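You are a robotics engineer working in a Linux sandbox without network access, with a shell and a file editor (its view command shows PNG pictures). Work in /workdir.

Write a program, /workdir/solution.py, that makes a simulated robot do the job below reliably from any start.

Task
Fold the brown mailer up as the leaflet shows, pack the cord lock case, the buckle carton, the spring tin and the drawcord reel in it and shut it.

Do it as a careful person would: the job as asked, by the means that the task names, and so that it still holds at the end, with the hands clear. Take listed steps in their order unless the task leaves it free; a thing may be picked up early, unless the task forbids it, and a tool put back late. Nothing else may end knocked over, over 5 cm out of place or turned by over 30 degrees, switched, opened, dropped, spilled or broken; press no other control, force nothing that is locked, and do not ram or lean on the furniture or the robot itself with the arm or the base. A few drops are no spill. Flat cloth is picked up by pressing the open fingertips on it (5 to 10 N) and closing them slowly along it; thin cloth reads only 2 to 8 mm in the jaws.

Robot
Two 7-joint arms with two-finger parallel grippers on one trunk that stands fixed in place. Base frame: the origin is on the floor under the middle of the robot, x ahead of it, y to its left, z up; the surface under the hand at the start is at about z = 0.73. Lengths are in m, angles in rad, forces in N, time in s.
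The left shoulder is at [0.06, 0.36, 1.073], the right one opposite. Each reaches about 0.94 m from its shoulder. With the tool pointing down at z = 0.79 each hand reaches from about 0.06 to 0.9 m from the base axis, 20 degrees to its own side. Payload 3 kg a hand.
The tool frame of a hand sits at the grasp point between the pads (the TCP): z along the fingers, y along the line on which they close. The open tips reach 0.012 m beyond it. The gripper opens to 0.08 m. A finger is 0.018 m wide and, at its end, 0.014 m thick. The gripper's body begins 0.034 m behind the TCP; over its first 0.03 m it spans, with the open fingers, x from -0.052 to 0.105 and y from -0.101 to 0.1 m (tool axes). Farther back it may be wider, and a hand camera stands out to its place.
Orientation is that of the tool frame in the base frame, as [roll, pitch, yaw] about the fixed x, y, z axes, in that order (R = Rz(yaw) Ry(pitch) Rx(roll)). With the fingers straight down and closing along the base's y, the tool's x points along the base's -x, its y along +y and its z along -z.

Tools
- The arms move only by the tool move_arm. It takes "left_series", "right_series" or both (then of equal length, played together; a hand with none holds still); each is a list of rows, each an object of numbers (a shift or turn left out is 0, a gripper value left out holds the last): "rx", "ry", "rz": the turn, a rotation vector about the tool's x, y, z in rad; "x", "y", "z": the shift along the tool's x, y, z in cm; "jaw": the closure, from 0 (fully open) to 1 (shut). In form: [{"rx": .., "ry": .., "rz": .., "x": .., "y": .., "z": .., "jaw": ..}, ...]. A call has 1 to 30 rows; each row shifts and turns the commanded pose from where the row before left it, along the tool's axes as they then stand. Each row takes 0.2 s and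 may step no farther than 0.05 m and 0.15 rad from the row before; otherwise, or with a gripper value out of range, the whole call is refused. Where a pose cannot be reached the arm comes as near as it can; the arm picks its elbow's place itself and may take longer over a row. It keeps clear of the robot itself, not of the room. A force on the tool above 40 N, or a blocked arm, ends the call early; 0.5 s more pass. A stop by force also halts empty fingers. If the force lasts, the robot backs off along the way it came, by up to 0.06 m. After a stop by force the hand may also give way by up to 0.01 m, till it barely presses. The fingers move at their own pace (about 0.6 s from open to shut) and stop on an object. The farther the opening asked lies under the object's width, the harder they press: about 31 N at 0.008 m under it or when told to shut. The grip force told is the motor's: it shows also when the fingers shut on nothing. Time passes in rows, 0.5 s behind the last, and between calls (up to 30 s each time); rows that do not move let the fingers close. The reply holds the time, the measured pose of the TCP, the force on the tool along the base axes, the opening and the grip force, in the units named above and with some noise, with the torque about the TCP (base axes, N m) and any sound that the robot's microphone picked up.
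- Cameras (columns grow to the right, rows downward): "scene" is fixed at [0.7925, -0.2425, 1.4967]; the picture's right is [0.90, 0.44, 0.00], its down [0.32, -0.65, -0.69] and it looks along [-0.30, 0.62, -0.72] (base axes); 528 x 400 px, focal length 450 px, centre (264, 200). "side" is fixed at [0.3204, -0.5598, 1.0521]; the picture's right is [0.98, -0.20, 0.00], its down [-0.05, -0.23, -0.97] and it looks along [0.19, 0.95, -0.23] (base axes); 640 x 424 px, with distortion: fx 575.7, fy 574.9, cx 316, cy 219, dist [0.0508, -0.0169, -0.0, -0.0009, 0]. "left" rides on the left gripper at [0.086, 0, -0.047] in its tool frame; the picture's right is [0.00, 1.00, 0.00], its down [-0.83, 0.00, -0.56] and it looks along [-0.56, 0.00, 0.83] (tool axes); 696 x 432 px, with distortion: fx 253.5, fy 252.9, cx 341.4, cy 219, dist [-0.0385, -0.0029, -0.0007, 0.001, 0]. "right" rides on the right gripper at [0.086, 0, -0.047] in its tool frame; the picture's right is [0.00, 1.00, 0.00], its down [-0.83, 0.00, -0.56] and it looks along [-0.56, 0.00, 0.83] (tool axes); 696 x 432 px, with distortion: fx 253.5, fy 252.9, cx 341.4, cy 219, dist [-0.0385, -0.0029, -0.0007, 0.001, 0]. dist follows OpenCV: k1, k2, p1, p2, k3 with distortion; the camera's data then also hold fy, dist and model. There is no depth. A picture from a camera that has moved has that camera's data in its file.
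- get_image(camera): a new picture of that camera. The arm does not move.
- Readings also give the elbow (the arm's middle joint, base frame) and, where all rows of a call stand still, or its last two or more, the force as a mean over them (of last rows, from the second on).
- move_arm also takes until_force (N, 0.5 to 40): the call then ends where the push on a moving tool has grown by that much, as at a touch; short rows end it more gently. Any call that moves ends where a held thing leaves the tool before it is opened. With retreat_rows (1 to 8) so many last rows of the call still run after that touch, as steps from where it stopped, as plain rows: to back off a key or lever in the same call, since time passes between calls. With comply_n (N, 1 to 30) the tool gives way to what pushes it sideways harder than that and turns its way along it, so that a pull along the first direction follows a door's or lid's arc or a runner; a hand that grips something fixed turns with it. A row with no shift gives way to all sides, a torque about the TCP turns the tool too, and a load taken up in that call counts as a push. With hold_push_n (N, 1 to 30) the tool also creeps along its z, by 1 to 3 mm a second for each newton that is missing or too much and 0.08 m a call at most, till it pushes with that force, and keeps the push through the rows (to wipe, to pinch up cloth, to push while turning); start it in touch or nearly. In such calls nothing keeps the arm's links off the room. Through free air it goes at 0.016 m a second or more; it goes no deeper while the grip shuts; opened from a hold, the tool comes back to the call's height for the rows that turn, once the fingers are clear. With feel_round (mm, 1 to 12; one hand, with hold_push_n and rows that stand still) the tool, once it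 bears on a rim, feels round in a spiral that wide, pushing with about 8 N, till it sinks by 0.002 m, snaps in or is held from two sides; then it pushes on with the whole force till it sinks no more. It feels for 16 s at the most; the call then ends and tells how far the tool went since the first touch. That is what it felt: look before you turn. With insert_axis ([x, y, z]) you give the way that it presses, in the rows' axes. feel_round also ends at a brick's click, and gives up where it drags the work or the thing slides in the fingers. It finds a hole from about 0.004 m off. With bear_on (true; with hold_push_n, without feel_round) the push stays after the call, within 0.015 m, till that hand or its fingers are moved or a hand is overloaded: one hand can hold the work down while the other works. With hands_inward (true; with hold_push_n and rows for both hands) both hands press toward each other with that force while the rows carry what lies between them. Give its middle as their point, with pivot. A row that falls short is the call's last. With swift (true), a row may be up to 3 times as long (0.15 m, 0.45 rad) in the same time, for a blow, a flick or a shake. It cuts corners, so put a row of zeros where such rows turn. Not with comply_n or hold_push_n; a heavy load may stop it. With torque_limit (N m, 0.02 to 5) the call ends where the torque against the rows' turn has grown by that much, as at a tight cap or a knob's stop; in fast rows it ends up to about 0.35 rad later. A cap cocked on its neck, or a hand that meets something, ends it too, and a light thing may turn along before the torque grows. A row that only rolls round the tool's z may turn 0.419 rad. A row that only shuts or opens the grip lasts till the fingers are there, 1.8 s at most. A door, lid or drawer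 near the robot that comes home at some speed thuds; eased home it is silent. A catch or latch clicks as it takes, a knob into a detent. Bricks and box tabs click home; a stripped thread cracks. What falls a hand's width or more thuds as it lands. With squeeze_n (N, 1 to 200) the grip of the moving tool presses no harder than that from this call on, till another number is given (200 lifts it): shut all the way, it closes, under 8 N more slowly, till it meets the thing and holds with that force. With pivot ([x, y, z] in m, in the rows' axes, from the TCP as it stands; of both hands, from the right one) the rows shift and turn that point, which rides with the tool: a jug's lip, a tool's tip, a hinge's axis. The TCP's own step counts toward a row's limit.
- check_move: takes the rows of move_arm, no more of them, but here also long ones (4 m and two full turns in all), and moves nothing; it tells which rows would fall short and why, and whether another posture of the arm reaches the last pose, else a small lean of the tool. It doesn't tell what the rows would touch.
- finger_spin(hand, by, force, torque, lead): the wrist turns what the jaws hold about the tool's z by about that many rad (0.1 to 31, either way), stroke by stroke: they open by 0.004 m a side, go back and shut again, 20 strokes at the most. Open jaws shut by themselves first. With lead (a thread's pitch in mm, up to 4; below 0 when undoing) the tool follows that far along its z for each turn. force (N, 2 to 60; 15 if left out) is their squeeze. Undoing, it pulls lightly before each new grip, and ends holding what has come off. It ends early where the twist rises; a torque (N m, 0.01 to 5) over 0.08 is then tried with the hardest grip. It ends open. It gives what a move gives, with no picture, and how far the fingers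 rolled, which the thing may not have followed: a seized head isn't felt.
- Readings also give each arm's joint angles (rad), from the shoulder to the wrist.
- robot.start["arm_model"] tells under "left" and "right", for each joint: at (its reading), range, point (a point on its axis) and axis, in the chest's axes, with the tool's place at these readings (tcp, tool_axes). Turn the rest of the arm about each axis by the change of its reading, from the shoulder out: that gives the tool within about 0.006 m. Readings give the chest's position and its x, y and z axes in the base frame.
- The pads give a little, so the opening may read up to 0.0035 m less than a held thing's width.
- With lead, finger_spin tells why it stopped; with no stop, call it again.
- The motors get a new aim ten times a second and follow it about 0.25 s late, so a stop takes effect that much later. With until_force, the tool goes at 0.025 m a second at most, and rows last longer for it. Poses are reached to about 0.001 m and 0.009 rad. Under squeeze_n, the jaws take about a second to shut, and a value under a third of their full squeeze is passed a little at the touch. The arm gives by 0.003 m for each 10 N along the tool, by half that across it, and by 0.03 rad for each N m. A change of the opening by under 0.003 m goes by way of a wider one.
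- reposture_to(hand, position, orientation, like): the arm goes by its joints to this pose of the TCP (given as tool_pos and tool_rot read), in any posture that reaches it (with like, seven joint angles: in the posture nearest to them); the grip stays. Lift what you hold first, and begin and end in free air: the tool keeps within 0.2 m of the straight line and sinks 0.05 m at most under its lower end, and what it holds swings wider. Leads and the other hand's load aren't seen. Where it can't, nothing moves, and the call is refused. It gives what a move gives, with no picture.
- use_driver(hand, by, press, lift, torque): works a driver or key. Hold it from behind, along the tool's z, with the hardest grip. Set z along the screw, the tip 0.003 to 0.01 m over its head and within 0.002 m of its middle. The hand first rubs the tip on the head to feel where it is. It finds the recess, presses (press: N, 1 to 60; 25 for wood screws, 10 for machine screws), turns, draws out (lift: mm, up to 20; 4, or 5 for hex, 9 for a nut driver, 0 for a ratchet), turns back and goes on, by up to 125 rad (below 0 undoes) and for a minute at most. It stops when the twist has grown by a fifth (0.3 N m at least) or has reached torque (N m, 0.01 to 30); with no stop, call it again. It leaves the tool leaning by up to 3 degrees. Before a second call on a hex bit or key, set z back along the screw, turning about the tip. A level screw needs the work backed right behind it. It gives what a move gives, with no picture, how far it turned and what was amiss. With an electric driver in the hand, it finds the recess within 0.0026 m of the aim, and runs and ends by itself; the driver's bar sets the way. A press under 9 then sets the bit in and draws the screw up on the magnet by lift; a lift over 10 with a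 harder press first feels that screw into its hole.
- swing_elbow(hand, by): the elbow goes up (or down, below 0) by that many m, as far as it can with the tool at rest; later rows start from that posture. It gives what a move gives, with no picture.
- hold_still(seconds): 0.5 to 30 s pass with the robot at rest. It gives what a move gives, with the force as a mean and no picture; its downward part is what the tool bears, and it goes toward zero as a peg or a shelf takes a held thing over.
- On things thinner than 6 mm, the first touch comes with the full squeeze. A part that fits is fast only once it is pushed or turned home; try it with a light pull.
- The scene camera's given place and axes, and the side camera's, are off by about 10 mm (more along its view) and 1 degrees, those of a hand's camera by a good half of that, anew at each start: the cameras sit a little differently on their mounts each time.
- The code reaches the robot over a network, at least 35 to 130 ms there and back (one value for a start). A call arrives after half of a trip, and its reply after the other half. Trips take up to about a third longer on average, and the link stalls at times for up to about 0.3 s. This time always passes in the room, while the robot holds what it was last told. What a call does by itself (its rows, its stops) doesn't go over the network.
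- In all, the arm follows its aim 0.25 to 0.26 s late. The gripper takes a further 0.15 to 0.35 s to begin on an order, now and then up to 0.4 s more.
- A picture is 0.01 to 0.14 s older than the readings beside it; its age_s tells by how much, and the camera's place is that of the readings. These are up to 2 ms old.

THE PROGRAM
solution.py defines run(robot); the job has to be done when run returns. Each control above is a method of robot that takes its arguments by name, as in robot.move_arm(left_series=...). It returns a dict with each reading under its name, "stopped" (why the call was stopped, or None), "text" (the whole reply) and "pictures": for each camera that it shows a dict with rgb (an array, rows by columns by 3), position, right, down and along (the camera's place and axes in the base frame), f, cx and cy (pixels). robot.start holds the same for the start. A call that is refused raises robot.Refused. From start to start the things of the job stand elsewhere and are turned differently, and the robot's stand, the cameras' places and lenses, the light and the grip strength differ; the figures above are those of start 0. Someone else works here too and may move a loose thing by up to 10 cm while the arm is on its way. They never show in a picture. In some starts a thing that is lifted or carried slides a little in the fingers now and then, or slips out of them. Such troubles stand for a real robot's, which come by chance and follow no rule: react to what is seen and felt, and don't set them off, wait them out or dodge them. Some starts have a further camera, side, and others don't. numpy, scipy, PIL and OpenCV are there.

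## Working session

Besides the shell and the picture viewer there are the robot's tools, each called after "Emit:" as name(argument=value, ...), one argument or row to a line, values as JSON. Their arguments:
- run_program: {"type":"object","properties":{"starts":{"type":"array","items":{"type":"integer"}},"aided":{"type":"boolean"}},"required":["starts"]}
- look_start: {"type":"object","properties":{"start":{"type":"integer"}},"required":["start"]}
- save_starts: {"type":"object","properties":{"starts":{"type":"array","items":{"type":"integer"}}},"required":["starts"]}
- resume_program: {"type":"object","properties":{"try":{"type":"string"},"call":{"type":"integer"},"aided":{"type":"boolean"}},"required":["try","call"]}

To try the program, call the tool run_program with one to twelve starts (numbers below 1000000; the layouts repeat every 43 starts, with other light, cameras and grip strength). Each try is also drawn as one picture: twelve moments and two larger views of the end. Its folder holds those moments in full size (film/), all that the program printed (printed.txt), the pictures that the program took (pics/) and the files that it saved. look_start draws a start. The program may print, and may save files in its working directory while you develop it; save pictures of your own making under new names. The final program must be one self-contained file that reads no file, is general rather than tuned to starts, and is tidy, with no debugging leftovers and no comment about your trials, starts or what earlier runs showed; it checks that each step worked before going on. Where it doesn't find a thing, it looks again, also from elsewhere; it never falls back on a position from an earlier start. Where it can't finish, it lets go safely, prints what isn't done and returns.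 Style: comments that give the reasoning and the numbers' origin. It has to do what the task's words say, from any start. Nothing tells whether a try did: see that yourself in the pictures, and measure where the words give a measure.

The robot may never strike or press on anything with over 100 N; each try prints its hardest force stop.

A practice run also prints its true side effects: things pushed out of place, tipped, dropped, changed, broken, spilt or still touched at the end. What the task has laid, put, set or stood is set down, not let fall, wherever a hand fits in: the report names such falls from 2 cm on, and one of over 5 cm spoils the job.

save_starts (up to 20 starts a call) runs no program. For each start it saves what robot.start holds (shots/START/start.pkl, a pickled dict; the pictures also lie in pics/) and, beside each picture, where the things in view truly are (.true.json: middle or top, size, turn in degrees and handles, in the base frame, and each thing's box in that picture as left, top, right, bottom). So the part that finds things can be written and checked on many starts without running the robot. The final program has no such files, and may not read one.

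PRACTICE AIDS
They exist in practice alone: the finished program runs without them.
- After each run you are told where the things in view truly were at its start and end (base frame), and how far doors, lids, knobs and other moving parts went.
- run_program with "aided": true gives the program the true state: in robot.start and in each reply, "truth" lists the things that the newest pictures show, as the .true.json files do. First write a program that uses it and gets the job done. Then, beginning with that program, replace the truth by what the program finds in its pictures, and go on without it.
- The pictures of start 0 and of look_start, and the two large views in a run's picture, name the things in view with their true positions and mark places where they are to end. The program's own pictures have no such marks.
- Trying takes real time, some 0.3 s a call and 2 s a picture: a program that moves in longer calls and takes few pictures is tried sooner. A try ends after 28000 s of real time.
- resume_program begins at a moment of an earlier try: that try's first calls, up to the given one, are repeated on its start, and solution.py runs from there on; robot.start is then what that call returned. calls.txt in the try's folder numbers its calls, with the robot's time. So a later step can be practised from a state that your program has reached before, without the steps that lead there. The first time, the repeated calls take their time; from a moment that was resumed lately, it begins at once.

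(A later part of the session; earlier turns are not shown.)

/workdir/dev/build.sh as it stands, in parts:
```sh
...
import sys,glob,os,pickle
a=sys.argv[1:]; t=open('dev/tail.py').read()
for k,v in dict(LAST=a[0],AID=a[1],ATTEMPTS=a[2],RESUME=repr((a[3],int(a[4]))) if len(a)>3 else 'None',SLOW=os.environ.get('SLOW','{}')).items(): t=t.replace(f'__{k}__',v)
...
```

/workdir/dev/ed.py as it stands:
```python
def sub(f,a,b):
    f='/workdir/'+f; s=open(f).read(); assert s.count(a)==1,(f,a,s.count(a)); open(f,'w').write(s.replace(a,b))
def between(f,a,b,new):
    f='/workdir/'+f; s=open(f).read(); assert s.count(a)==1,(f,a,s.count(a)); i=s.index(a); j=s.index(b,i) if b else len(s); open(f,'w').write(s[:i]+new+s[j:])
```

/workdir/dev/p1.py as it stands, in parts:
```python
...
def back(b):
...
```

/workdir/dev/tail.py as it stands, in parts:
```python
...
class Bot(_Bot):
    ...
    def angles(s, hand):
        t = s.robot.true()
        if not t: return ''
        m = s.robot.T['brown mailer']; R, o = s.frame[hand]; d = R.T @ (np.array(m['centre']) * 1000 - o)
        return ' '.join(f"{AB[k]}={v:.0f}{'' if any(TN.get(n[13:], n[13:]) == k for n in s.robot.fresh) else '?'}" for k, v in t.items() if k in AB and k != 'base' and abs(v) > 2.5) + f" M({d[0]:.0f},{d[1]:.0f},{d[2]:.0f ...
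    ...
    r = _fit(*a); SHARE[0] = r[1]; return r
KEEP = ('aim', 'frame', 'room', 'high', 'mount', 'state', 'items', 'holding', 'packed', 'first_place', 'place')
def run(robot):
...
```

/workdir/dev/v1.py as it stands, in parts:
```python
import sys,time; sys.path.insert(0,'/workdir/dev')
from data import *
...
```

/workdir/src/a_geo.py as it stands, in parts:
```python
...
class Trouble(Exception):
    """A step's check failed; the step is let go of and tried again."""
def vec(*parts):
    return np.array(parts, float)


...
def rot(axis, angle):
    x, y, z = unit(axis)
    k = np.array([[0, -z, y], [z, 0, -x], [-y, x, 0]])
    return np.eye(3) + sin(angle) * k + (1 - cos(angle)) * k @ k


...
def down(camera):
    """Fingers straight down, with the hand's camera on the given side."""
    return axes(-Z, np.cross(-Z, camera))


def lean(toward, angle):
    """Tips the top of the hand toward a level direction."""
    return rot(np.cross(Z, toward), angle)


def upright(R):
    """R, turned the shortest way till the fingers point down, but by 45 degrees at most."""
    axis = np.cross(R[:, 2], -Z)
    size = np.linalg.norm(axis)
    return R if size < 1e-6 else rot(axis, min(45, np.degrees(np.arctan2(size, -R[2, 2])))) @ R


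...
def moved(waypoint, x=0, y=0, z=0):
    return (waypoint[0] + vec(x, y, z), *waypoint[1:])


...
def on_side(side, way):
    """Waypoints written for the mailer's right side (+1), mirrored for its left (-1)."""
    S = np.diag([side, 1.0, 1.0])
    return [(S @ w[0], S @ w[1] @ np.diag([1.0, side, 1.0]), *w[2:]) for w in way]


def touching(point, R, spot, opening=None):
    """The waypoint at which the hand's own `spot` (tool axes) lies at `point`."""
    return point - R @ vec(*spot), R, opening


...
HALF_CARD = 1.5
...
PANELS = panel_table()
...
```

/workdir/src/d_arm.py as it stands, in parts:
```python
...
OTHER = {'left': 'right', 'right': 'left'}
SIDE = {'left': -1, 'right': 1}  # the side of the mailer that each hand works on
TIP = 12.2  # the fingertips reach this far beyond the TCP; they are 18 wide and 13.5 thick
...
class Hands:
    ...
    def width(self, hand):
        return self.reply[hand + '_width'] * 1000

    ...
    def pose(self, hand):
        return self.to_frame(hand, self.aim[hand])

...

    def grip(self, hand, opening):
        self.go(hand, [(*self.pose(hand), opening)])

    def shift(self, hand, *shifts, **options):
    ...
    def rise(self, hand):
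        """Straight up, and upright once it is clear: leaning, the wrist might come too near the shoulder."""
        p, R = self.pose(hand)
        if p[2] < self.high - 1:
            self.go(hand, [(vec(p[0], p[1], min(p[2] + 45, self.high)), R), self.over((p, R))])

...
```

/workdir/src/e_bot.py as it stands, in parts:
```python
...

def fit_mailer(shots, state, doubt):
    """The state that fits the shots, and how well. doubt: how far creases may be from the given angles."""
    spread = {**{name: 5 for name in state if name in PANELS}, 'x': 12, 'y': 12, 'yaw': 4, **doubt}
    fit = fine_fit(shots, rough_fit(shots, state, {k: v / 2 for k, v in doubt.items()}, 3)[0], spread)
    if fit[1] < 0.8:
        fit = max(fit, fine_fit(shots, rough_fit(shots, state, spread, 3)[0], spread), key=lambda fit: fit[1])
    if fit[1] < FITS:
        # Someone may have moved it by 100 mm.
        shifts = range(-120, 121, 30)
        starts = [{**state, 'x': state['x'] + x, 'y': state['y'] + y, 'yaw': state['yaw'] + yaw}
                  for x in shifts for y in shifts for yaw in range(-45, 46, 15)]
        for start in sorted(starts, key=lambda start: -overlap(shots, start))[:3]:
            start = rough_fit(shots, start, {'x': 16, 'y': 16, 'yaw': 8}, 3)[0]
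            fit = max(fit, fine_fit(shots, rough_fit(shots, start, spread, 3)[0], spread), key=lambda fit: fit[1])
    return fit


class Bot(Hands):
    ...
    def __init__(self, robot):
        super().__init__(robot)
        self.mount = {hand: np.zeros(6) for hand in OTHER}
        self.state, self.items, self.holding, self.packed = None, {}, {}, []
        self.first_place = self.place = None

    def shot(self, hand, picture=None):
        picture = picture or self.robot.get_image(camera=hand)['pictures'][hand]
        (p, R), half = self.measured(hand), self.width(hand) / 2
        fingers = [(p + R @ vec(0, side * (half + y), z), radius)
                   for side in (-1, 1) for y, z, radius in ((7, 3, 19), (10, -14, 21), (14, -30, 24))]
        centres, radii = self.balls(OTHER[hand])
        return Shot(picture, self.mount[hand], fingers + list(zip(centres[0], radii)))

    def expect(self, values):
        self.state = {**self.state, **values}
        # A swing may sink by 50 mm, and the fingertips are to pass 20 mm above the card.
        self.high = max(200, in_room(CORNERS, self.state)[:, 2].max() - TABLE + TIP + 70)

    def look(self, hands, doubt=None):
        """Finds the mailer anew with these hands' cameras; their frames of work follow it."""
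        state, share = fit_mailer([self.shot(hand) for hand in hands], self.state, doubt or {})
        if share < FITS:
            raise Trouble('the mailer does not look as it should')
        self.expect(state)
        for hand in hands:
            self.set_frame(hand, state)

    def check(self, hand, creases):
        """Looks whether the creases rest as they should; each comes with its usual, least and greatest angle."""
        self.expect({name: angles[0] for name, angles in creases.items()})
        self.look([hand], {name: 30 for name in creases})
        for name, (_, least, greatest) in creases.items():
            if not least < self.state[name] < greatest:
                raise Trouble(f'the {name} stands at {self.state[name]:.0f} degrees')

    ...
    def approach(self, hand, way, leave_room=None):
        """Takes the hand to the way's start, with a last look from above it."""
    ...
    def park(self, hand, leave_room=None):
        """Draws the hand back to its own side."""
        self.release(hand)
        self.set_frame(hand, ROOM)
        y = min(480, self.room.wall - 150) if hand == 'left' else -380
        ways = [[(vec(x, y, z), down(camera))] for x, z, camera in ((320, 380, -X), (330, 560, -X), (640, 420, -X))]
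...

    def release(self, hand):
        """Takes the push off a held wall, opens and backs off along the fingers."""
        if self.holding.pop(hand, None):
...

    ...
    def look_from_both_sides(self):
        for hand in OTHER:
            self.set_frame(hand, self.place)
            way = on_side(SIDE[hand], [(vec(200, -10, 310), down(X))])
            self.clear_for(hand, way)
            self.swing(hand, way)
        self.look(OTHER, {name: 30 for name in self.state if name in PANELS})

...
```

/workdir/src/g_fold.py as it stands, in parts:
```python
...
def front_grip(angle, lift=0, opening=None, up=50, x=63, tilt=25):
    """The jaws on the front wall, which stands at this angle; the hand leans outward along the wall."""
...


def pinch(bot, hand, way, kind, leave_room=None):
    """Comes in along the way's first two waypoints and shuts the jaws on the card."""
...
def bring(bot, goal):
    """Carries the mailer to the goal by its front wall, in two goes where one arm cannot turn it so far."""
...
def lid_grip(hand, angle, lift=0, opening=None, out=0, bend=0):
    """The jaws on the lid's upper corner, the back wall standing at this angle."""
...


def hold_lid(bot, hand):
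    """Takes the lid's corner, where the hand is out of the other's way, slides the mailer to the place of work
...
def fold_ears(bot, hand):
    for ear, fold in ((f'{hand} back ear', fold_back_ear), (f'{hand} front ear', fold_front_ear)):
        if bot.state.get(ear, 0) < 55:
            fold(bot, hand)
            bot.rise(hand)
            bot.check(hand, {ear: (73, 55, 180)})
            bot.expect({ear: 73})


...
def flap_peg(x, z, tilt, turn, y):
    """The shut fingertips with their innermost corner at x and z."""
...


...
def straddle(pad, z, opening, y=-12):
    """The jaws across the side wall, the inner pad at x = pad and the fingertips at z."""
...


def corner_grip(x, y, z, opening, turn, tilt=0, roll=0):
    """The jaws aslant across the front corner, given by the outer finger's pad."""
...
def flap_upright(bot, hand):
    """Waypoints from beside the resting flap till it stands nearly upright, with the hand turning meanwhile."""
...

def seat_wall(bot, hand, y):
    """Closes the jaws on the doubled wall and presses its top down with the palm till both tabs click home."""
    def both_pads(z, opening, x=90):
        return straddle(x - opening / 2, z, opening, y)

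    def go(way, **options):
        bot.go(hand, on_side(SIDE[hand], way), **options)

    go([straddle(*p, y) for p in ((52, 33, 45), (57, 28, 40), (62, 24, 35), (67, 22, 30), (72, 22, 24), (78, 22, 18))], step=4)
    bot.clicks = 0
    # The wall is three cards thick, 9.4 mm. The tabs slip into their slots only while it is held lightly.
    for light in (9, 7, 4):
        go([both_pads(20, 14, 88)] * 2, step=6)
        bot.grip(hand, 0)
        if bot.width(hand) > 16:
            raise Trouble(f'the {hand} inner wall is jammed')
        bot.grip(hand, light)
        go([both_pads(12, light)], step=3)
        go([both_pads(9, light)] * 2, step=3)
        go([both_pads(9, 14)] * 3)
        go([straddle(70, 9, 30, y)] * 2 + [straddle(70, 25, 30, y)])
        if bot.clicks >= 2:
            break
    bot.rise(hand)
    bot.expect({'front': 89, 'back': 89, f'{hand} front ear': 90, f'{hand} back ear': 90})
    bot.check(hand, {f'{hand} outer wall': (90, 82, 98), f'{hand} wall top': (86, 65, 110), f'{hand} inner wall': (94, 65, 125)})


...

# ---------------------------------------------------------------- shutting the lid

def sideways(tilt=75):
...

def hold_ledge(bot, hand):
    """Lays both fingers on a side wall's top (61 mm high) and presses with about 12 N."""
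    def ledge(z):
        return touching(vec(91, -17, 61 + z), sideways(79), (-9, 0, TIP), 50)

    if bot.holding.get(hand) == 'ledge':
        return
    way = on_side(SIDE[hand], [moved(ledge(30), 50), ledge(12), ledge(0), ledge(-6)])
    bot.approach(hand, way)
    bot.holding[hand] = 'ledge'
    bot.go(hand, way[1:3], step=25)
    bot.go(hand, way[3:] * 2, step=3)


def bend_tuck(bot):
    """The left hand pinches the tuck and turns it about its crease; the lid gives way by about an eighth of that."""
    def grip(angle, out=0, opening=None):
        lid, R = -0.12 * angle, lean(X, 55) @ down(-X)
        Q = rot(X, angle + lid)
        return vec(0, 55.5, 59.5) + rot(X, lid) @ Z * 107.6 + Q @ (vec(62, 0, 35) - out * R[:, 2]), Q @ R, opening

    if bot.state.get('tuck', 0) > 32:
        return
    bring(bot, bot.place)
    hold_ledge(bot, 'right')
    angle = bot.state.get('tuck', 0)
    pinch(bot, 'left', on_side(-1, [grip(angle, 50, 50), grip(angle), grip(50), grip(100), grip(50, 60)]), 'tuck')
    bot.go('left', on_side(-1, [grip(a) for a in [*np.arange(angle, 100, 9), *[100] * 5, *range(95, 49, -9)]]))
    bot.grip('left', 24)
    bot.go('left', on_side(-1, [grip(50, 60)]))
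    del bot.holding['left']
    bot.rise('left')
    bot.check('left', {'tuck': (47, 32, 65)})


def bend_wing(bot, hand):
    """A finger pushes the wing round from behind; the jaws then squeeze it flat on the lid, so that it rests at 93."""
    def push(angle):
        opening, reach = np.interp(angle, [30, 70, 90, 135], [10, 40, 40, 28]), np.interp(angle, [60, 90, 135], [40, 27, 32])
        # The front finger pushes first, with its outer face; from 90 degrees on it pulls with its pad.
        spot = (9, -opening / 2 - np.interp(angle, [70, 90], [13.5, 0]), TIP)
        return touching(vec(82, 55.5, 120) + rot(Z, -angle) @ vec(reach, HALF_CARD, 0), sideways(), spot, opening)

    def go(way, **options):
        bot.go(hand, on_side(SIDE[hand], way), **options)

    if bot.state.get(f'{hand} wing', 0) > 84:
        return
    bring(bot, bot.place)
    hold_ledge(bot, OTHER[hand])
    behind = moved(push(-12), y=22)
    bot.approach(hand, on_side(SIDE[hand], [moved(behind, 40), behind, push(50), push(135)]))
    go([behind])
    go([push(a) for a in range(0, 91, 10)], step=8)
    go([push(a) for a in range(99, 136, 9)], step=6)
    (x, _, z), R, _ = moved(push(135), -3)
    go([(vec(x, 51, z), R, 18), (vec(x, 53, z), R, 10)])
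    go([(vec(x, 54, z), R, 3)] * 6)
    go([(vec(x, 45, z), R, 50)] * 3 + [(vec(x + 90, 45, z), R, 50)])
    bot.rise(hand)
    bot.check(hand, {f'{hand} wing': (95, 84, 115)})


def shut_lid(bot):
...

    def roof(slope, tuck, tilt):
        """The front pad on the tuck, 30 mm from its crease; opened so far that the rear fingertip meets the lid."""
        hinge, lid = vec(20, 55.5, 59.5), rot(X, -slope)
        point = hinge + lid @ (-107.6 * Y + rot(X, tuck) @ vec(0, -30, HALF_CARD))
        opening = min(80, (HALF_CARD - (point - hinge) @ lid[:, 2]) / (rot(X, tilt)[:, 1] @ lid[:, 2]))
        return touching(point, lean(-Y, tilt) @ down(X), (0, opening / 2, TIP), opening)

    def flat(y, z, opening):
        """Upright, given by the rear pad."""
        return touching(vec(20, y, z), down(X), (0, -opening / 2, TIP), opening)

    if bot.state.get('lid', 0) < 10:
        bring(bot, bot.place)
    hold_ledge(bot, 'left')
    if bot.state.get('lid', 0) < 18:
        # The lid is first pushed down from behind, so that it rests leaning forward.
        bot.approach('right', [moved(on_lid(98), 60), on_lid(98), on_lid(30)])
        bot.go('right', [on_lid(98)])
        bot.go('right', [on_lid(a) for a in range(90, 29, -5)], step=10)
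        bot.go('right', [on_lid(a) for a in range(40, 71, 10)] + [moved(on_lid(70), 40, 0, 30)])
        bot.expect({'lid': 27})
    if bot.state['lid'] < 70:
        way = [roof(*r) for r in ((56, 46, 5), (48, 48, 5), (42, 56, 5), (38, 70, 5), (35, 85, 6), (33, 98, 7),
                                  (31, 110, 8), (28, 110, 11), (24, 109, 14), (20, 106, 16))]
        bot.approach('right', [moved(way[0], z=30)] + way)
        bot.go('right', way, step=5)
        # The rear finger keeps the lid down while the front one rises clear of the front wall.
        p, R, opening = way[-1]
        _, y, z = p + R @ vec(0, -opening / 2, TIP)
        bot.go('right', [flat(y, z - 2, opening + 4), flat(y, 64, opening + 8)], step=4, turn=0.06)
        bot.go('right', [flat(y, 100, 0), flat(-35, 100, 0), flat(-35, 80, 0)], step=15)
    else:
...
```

View /workdir/runs/052_start3/film.png

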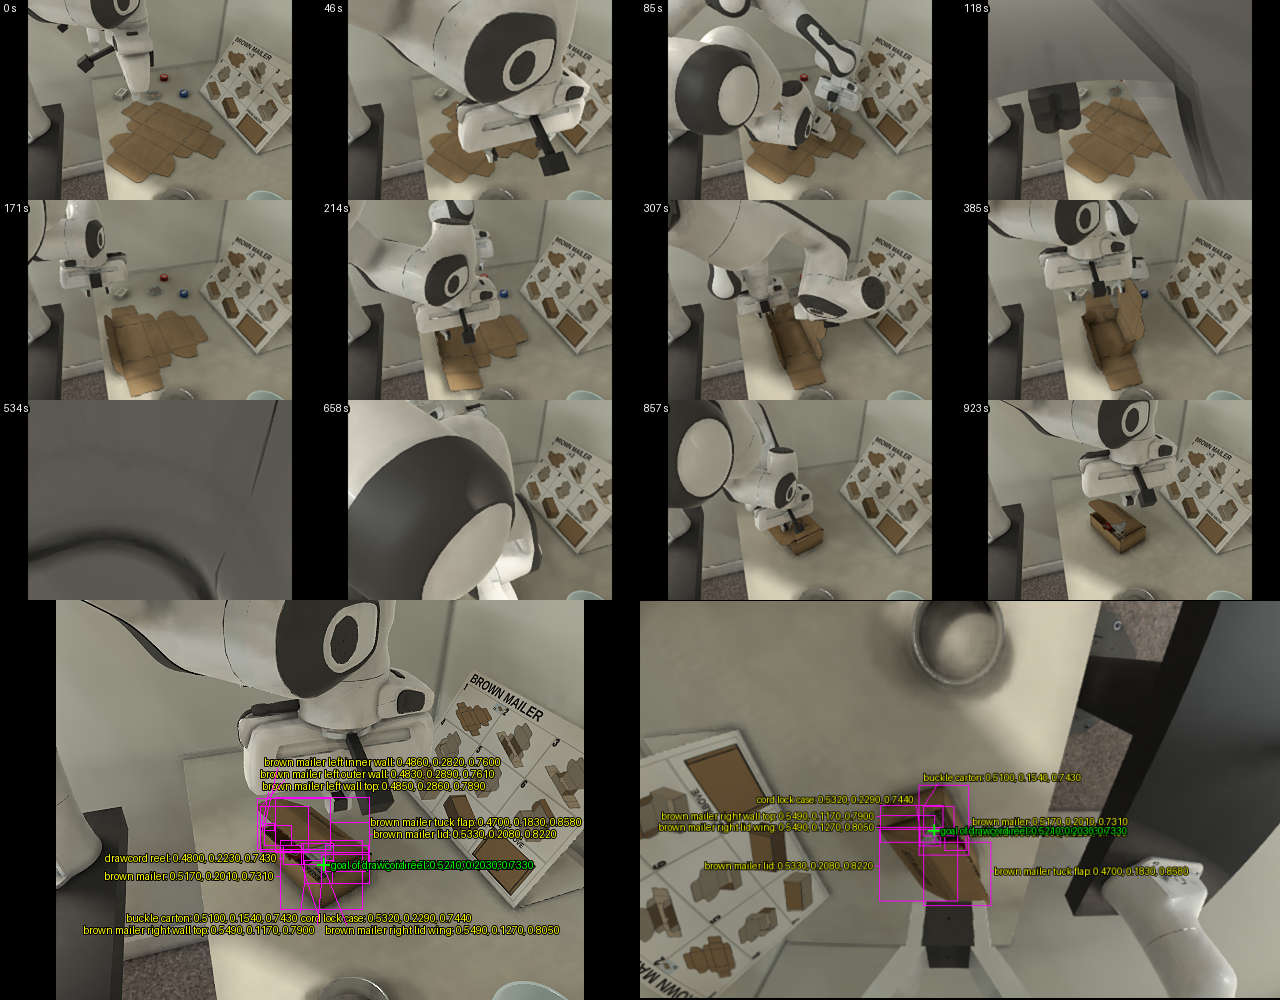

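```bash
cd /workdir; python3 - <<'P'
import sys; sys.path.insert(0,'/workdir/dev')
from ed import *
G='src/g_fold.py'; E='src/e_bot.py'
# settled creases
sub(E,'''def fit_mailer(shots, state, doubt):
    """The state that fits the shots, and how well. doubt: how far creases may be from the given angles."""
    spread = {**{name: 5 for name in state if name in PANELS}, 'x': 12, 'y': 12, 'yaw': 4, **doubt}
''','''def fit_mailer(shots, state, loose, doubt):
    """The state that fits the shots, and how well. The loose creases may be 5 degrees off, those in doubt more."""
    spread = {**dict.fromkeys(loose, 5), 'x': 12, 'y': 12, 'yaw': 4, **doubt}
''')
sub(E,"self.state, self.items, self.holding, self.packed = None, {}, {}, []","""self.state, self.items, self.holding, self.packed = None, {}, {}, []
        self.settled = set()  # creases that are held in place or hidden, and so no longer looked for""")
sub(E,'''    def look(self, hands, doubt=None):''','''    def settle(self, angles):
        self.expect(angles)
        self.settled.update(angles)

    def loose(self):
        return [name for name in self.state if name in PANELS and name not in self.settled]

    def look(self, hands, doubt=None):''')
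sub(E,"fit_mailer([self.shot(hand) for hand in hands], self.state, doubt or {})","fit_mailer([self.shot(hand) for hand in hands], self.state, self.loose(), doubt or {})")
sub(E,"self.look(OTHER, {name: 30 for name in self.state if name in PANELS})","self.look(OTHER, dict.fromkeys(self.loose(), 30))")
sub('dev/tail.py',"'packed', ","'packed', 'settled', ")
sub('src/d_arm.py','''    def grip(self, hand, opening):
        self.go(hand, [(*self.pose(hand), opening)])
''','''    def grip(self, hand, opening, squeeze=200):
        self.go(hand, [(*self.pose(hand), opening)], squeeze_n=squeeze)
''')
sub(G,"            bot.expect({ear: 73})\n","            bot.settle({ear: 73})\n")
sub(G,"        if bot.state.get(ear, 0) < 55:\n","        if ear not in bot.settled:\n")
between(G,'def seat_wall(bot, hand, y):','# ---------------------------------------------------------------- shutting','''def wall_angles(hand, *angles):
    return dict(zip((f'{hand} outer wall', f'{hand} wall top', f'{hand} inner wall'), angles))


def is_curled(bot, hand):
    """Whether the flap has been rolled before and has sprung back."""
    return f'{hand} inner wall' in bot.state


def push_curled(bot, hand, y):
    """The outer finger pushes a curled flap upright; the inner one then comes over its end and presses it down."""
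    way = [straddle(*p, y) for p in ((76, 90, 80), (76, 30, 80), (48, 40, 80), (30, 48, 80), (17, 52, 80),
                                     (47, 52, 50), (47, 44, 50), (47, 35, 50))]
    bot.approach(hand, on_side(SIDE[hand], way))
    bot.go(hand, on_side(SIDE[hand], way[1:5]), step=10)
    bot.go(hand, on_side(SIDE[hand], way[5:6] * 4 + way[6:]), step=5)


def hold_front_upright(bot, hand, tilt):
    angle = bot.state['front']
    pinch(bot, hand, on_side(SIDE[hand], [front_grip(angle, 0, 50, 100, 66, tilt), front_grip(angle, x=66, tilt=tilt)]),
          'front wall')
    bot.go(hand, on_side(SIDE[hand], [front_grip(90, -3.5, x=66, tilt=tilt)] * 2), step=2)
    bot.expect({'front': 89})


def seat_wall(bot, hand, y):
    """Closes the jaws on the doubled wall and presses its top down with the palm till both tabs click home."""
    def both_pads(z, opening, x=90):
        return straddle(x - opening / 2, z, opening, y)

    def go(way, **options):
        bot.go(hand, on_side(SIDE[hand], way), **options)

    bot.clicks = 0
    go([straddle(*p, y) for p in ((52, 33, 45), (57, 28, 40), (62, 24, 35), (67, 22, 30), (72, 22, 24), (78, 22, 18))], step=4)
    go([both_pads(20, 14, 88)] * 2, step=6)
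    # The wall is three cards thick, 9.4 mm. A hard grip would pry its top up.
    bot.holding[hand] = 'side wall'
    bot.grip(hand, 0, squeeze=10)
    if bot.width(hand) > 20:
        raise Trouble(f'the {hand} inner wall is jammed')
    if bot.holding[OTHER[hand]] == 'lid':
        # The front ear props the wall's top up unless the front wall is upright. The back ear is now
        # clamped in the doubled wall, so the other hand is free to change over.
        bot.expect({**wall_angles(hand, 90, 85, 95), 'front': 83, 'back': 87, 'lid': 3})
        hold_front_upright(bot, OTHER[hand], 12)
    # The tabs slip into their slots only while the wall is held loosely.
    for light in (9, 7, 4):
        bot.grip(hand, light)
        go([both_pads(12, light)], step=3)
        go([both_pads(9, light)] * 2, step=3)
        go([both_pads(9, 14)] * 3)
        go([straddle(70, 9, 30, y)] * 2 + [straddle(70, 25, 30, y)])
        if bot.clicks >= 2:
            break
        go([both_pads(20, 14, 88)] * 2, step=6)
        bot.grip(hand, 0)
    bot.release(hand)
    bot.rise(hand)
    # Where clicks were missed, the look has to tell.
    if bot.clicks < 2:
        bot.check(hand, wall_angles(hand, (90, 80, 100), (86, 60, 120), (94, 60, 130)))
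    bot.settle({**wall_angles(hand, 90, 88, 92), f'{hand} front ear': 90, f'{hand} back ear': 90})
    bot.look([hand])


def roll_wall(bot, hand, fold, y):
    """Lets fold() put the flap over the ears, then seats it. Let go of too soon, a flap springs back curled."""
    try:
        if is_curled(bot, hand):
            push_curled(bot, hand, y)
        else:
            fold(bot)
        seat_wall(bot, hand, y)
    except Trouble:
        if is_curled(bot, hand):
            bot.expect({**wall_angles(hand, 42, 52, 62), **({'front': 68, 'back': 70} if hand == 'right' else {})})
        raise


def fold_right_flap(bot):
    """The ears fit under the wall's top only if the front and back walls stand upright. The left hand sets the
    back wall so; the right catches the front wall with its outer finger while the inner one folds the flap over."""
    up = flap_upright(bot, 'right') + [flap_peg(*p) for p in ((128, 93, 35, 60, -25), (120, 94, 32, 90, -28),
                                                              (107, 95, 26, 110, -30), (95, 96, 18, 125, -34))]
    catch = [corner_grip(120, -78, 76, 56, 55, 20, 4)] + [
        corner_grip(*p, 66, 70, 23, 12) for p in ((110, -90, 68), (100, -92, 58), (92, -90, 49), (92, -74, 49), (92, -54.5, 49))]
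    fold = [corner_grip(*p) for p in ((93, -54, 48, 64, 60, 18, 12), (94, -53.5, 47, 60, 50, 11, 12), (95, -52.5, 43, 56, 43, 4, 8))]
    square = [corner_grip(*p) for p in ((97, -53, 42, 54, 25), (98, -50, 42, 52, 10), (98, -40, 40, 50, 0), (97, -22, 35, 50, 0))]
    bot.approach('right', up + catch + fold + square)
    bot.go('right', up[1:] + catch[:2], step=11)
    bot.go('left', [lid_grip('left', 92, -6, bend=-1)], step=8)
    bot.go('right', catch[2:], step=8)
    bot.expect(wall_angles('right', 90, 90, 30))
    bot.go('right', fold, step=5, turn=0.08)
    bot.go('right', square, step=6, turn=0.1)


def fold_left_flap(bot):
    """The outer finger pushes the flap over, the inner one draws its end down inside."""
    up = flap_upright(bot, 'left') + [flap_peg(*p) for p in ((128, 93, 35, 60, -20), (120, 94, 32, 90, -12),
                                                             (107, 95, 26, 90, -12), (95, 96, 18, 90, -12))]
    over = [straddle(*p) for p in ((90, 98, 50), (72, 88, 50), (60, 76, 50), (50, 63, 55))]
    inside = [straddle(*p) for p in ((48, 50, 55), (47, 44, 50), (47, 35, 50))]
    bot.approach('left', on_side(-1, up + over + inside))
    bot.go('left', on_side(-1, up[1:]), step=12)
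    bot.expect(wall_angles('left', 90, 90, 30))
    bot.go('left', on_side(-1, over), step=8)
    bot.go('left', on_side(-1, inside), step=5)


def roll_right(bot):
    if 'right inner wall' not in bot.settled:
        hold_lid(bot, 'left')
        if is_curled(bot, 'right'):
            bot.go('left', [lid_grip('left', 92, -6, bend=-1)], step=8)
            bot.expect({'back': 87, 'lid': 3})
        roll_wall(bot, 'right', fold_right_flap, -22)


def roll_left(bot):
    """The right wall now keeps the back wall up."""
    if 'left inner wall' not in bot.settled:
        bot.release('left')
        bring(bot, bot.place)
        hold_front_upright(bot, 'right', 25)
        roll_wall(bot, 'left', fold_left_flap, -12)
    bot.settle({'front': 89, 'base': 0})
    bot.park('right')


''')
between(G,'def hold_ledge(bot, hand):','def bend_wing(','''def hold_ledge(bot, hand):
    """Lays both fingers on a side wall's top (61 mm high) and presses with about 20 N. They spread as wide as
    that side's wing allows, so that the mailer cannot swivel."""
    y, opening = (-1, 76) if f'{hand} wing' in bot.settled else (-17, 50)

    def ledge(z):
        return touching(vec(91, y, 61 + z), sideways(79), (-9, 0, TIP), opening)

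    if bot.holding.get(hand) == 'ledge':
        return
    way = on_side(SIDE[hand], [moved(ledge(30), 50), ledge(12), ledge(0), ledge(-8)])
    bot.approach(hand, way)
    bot.holding[hand] = 'ledge'
    bot.go(hand, way[1:3], step=25)
    bot.go(hand, way[3:] * 2, step=3)


def turn_tuck(bot, most, lid_rest):
    """The left hand pinches the tuck and turns it about its crease, while the lid gives way backward."""
    def grip(lid, tuck, out=0, opening=None):
        R, Q = lean(X, 55) @ down(-X), rot(X, lid + tuck)
        return vec(0, 55.5, 59.5) + rot(X, lid) @ Z * 107.6 + Q @ (vec(62, 0, 35) - out * R[:, 2]), Q @ R, opening

    hold_ledge(bot, 'right')
    start = bot.state['back'] + bot.state['lid'] - 90, bot.state.get('tuck', 0)
    bent, rest = (-12, most), (lid_rest - 5, 50)
    pinch(bot, 'left', on_side(-1, [grip(*start, 50, 50), grip(*start), grip(*bent), grip(*rest, 60)]), 'tuck')
    bot.go('left', on_side(-1, [grip(*angles) for angles in
                                [*np.linspace(start, bent, 12), *[bent] * 4, *np.linspace(bent, rest, 7)]]))
    bot.grip('left', 24)
    bot.go('left', on_side(-1, [grip(*rest, 60)]))
    del bot.holding['left']
    bot.rise('left')
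    bot.expect({'lid': lid_rest})
    # Seen from the side the tuck's angle is hard to tell; the hand backs off toward the front for a better view.
    bot.check('left', {'tuck': (46, 30, 70)})


def bend_tuck(bot):
    if bot.state.get('tuck', 0) < 30:
        bring(bot, bot.place)
        turn_tuck(bot, 100, 4)


''')
sub(G,"    # Seen from the side the tuck's angle is hard to tell; the hand backs off toward the front for a better view.\n","")
sub(G,"""    bot.check(hand, {f'{hand} wing': (95, 84, 115)})
""","""    bot.check(hand, {f'{hand} wing': (95, 84, 115)})
    bot.settle({f'{hand} wing': 95})
""")
between(G,"    def roof(slope, tuck, tilt):","    def flat(y, z, opening):",'''    def roof(slope, tuck, tilt):
        """The front pad on the tuck, 30 mm from its crease; opened so far that the rear fingertip meets the lid.
        As the push grows, the back wall gives way by 4.5 mm."""
        hinge, lid = vec(0, np.interp(tuck, [56, 98], [55.5, 60]), 59.5), rot(X, -slope)
        point = hinge + lid @ (-107.6 * Y + rot(X, tuck) @ vec(0, -30, HALF_CARD))
        opening = min(80, (HALF_CARD - (point - hinge) @ lid[:, 2]) / (rot(X, tilt)[:, 1] @ lid[:, 2]))
        return touching(point, lean(-Y, tilt) @ down(X), (0, opening / 2, TIP), opening)

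''')
sub(G,"return touching(vec(20, y, z), down(X), (0, -opening / 2, TIP), opening)","return touching(vec(0, y, z), down(X), (0, -opening / 2, TIP), opening)")
sub(G,"""    if bot.state.get('lid', 0) < 10:
        bring(bot, bot.place)
    hold_ledge(bot, 'left')
""","""    if bot.state['lid'] < 18:
        bring(bot, bot.place)
    elif 40 < bot.state['lid'] < 70:
        # The tuck has missed and the lid has sprung back part way. The wings leave room for a turn to 90 degrees.
        turn_tuck(bot, 90, 27)
    hold_ledge(bot, 'left')
    bot.release('right')
""")
sub(G,"""((56, 46, 5), (48, 48, 5), (42, 56, 5), (38, 70, 5), (35, 85, 6), (33, 98, 7),
                                  (31, 110, 8), (28, 110, 11), (24, 109, 14), (20, 106, 16))""","""((56, 46, 5), (48, 48, 5), (43, 56, 5), (40, 70, 5), (37, 85, 6), (35, 98, 7),
                                  (33, 110, 8), (29, 110, 11), (24, 108, 14), (20, 104, 16))""")
sub(G,"    if bot.state.get('lid', 0) < 18:\n        # The lid is first","    if bot.state['lid'] < 18:\n        # The lid is first")
P
cat dev/st.py; cd dev; timeout 500 python3 mock2.py -v 0 | tail -16
```

```text
"""st.py run step key=val... : patch the saved state of a mark"""
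import sys,pickle
f=f'/workdir/runs/{sys.argv[1]}/log.pkl'; L=pickle.load(open(f,'rb')); m=L['marks'][int(sys.argv[2])]
for a in sys.argv[3:]: k,v=a.split('='); m['state'][k]=float(v)
print(m['n'],m['state']); pickle.dump(L,open(f,'wb'))
2 raising the front wall sim 43 cpu 4.0 cost 2.6 gap 39 room 83 slack 0.22 jump 0.22
3 bending the back crease sim 48 cpu 2.2 cost 2.4 gap 51 room 71 slack 0.27 jump 0.23
4 raising the back wall sim 43 cpu 0.7 cost 0.7 gap 40 room 49 slack 0.45 jump 0.31
5 folding in the left ears sim 73 cpu 2.0 cost 12.5 gap 51 room 49 slack 0.02 jump 0.60
6 folding in the right ears sim 70 cpu 2.0 cost 2.1 gap 54 room 149 slack 0.17 jump 0.27
7 rolling in the right wall sim 49 cpu 1.0 cost 25.0 gap 4 room 167 slack 0.10 jump 0.29
8 rolling in the left wall sim 51 cpu 1.2 cost 4.2 gap 6 room 54 slack 0.27 jump 0.33
9 packing the spring tin sim 24 cpu 1.4 cost 0.6 gap 279 room 26 slack 0.27 jump 0.13
10 packing the cord lock case sim 21 cpu 0.8 cost 0.3 gap 279 room 111 slack 0.27 jump 0.14
11 packing the buckle carton sim 22 cpu 1.4 cost 0.4 gap 326 room 134 slack 0.27 jump 0.13
12 packing the drawcord reel sim 20 cpu 1.6 cost 4.2 gap 326 room 47 slack 0.11 jump 0.17
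13 bending the tuck sim 27 cpu 1.1 cost 0.6 gap 149 room 54 slack 0.27 jump 0.30
14 bending the left wing sim 17 cpu 0.3 cost 0.4 gap 155 room 54 slack 0.44 jump 0.17
15 bending the right wing sim 29 cpu 0.4 cost 0.2 gap 155 room 73 slack 0.50 jump 0.28
16 shutting the lid sim 44 cpu 0.9 cost 0.6 gap 40 room 64 slack 0.49 jump 0.23
0 X420/490 Y124 sim 596 cpu 25 []  5:c13s0.02j0.6 7:c25g4
```

```bash
cd /workdir; ls; wc -l src/*; cat dev/build.sh; ls runs | tail -20; nproc
```

```text
__pycache__
dev
pics
runs
shots
solution.py
src
start0
  177 src/a_geo.py
  184 src/b_see.py
  135 src/c_find.py
  288 src/d_arm.py
  198 src/e_bot.py
  221 src/f_items.py
  666 src/g_fold.py
   42 src/h_run.py
 1911 total
#!/bin/bash
# [SLOW="{'expr':(chunk,[cams])}"] build.sh final | LAST AID ATTEMPTS [run step]
cd /workdir
if [ "$1" = final ]; then cat src/[a-z]_*.py > solution.py; else
python3 - "$@" <<'P'
import sys,glob,os,pickle
a=sys.argv[1:]; t=open('dev/tail.py').read()
for k,v in dict(LAST=a[0],AID=a[1],ATTEMPTS=a[2],RESUME=repr((a[3],int(a[4]))) if len(a)>3 else 'None',SLOW=os.environ.get('SLOW','{}')).items(): t=t.replace(f'__{k}__',v)
open('solution.py','w').write(''.join(open(f).read() for f in sorted(glob.glob('src/[a-z]_*.py')))+t)
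if len(a)>3:
    L=pickle.load(open(f'runs/{a[3]}/log.pkl','rb')); n=len(open(f'runs/{a[3]}/calls.txt').read().strip().split('\n'))
    last=int([l for l in open(f'runs/{a[3]}/printed.txt') if '=== end' in l][-1].split(']')[0][1:]); n=int(open(f'runs/{a[3]}/calls.txt').read().strip().split('\n')[-1].split()[0])
    print('resume at call',n-last+L['marks'][int(a[4])]['n'])
P
fi
python3 -m py_compile solution.py
034_start0
035_start0
036_start0
037_start0
038_start0
039_start0
040_start0
041_start0
042_start0
043_start0
044_start0
045_start0
046_start0
047_start0
048_start0
049_start0
050_start0
051_start0
052_start1
052_start3
2
```

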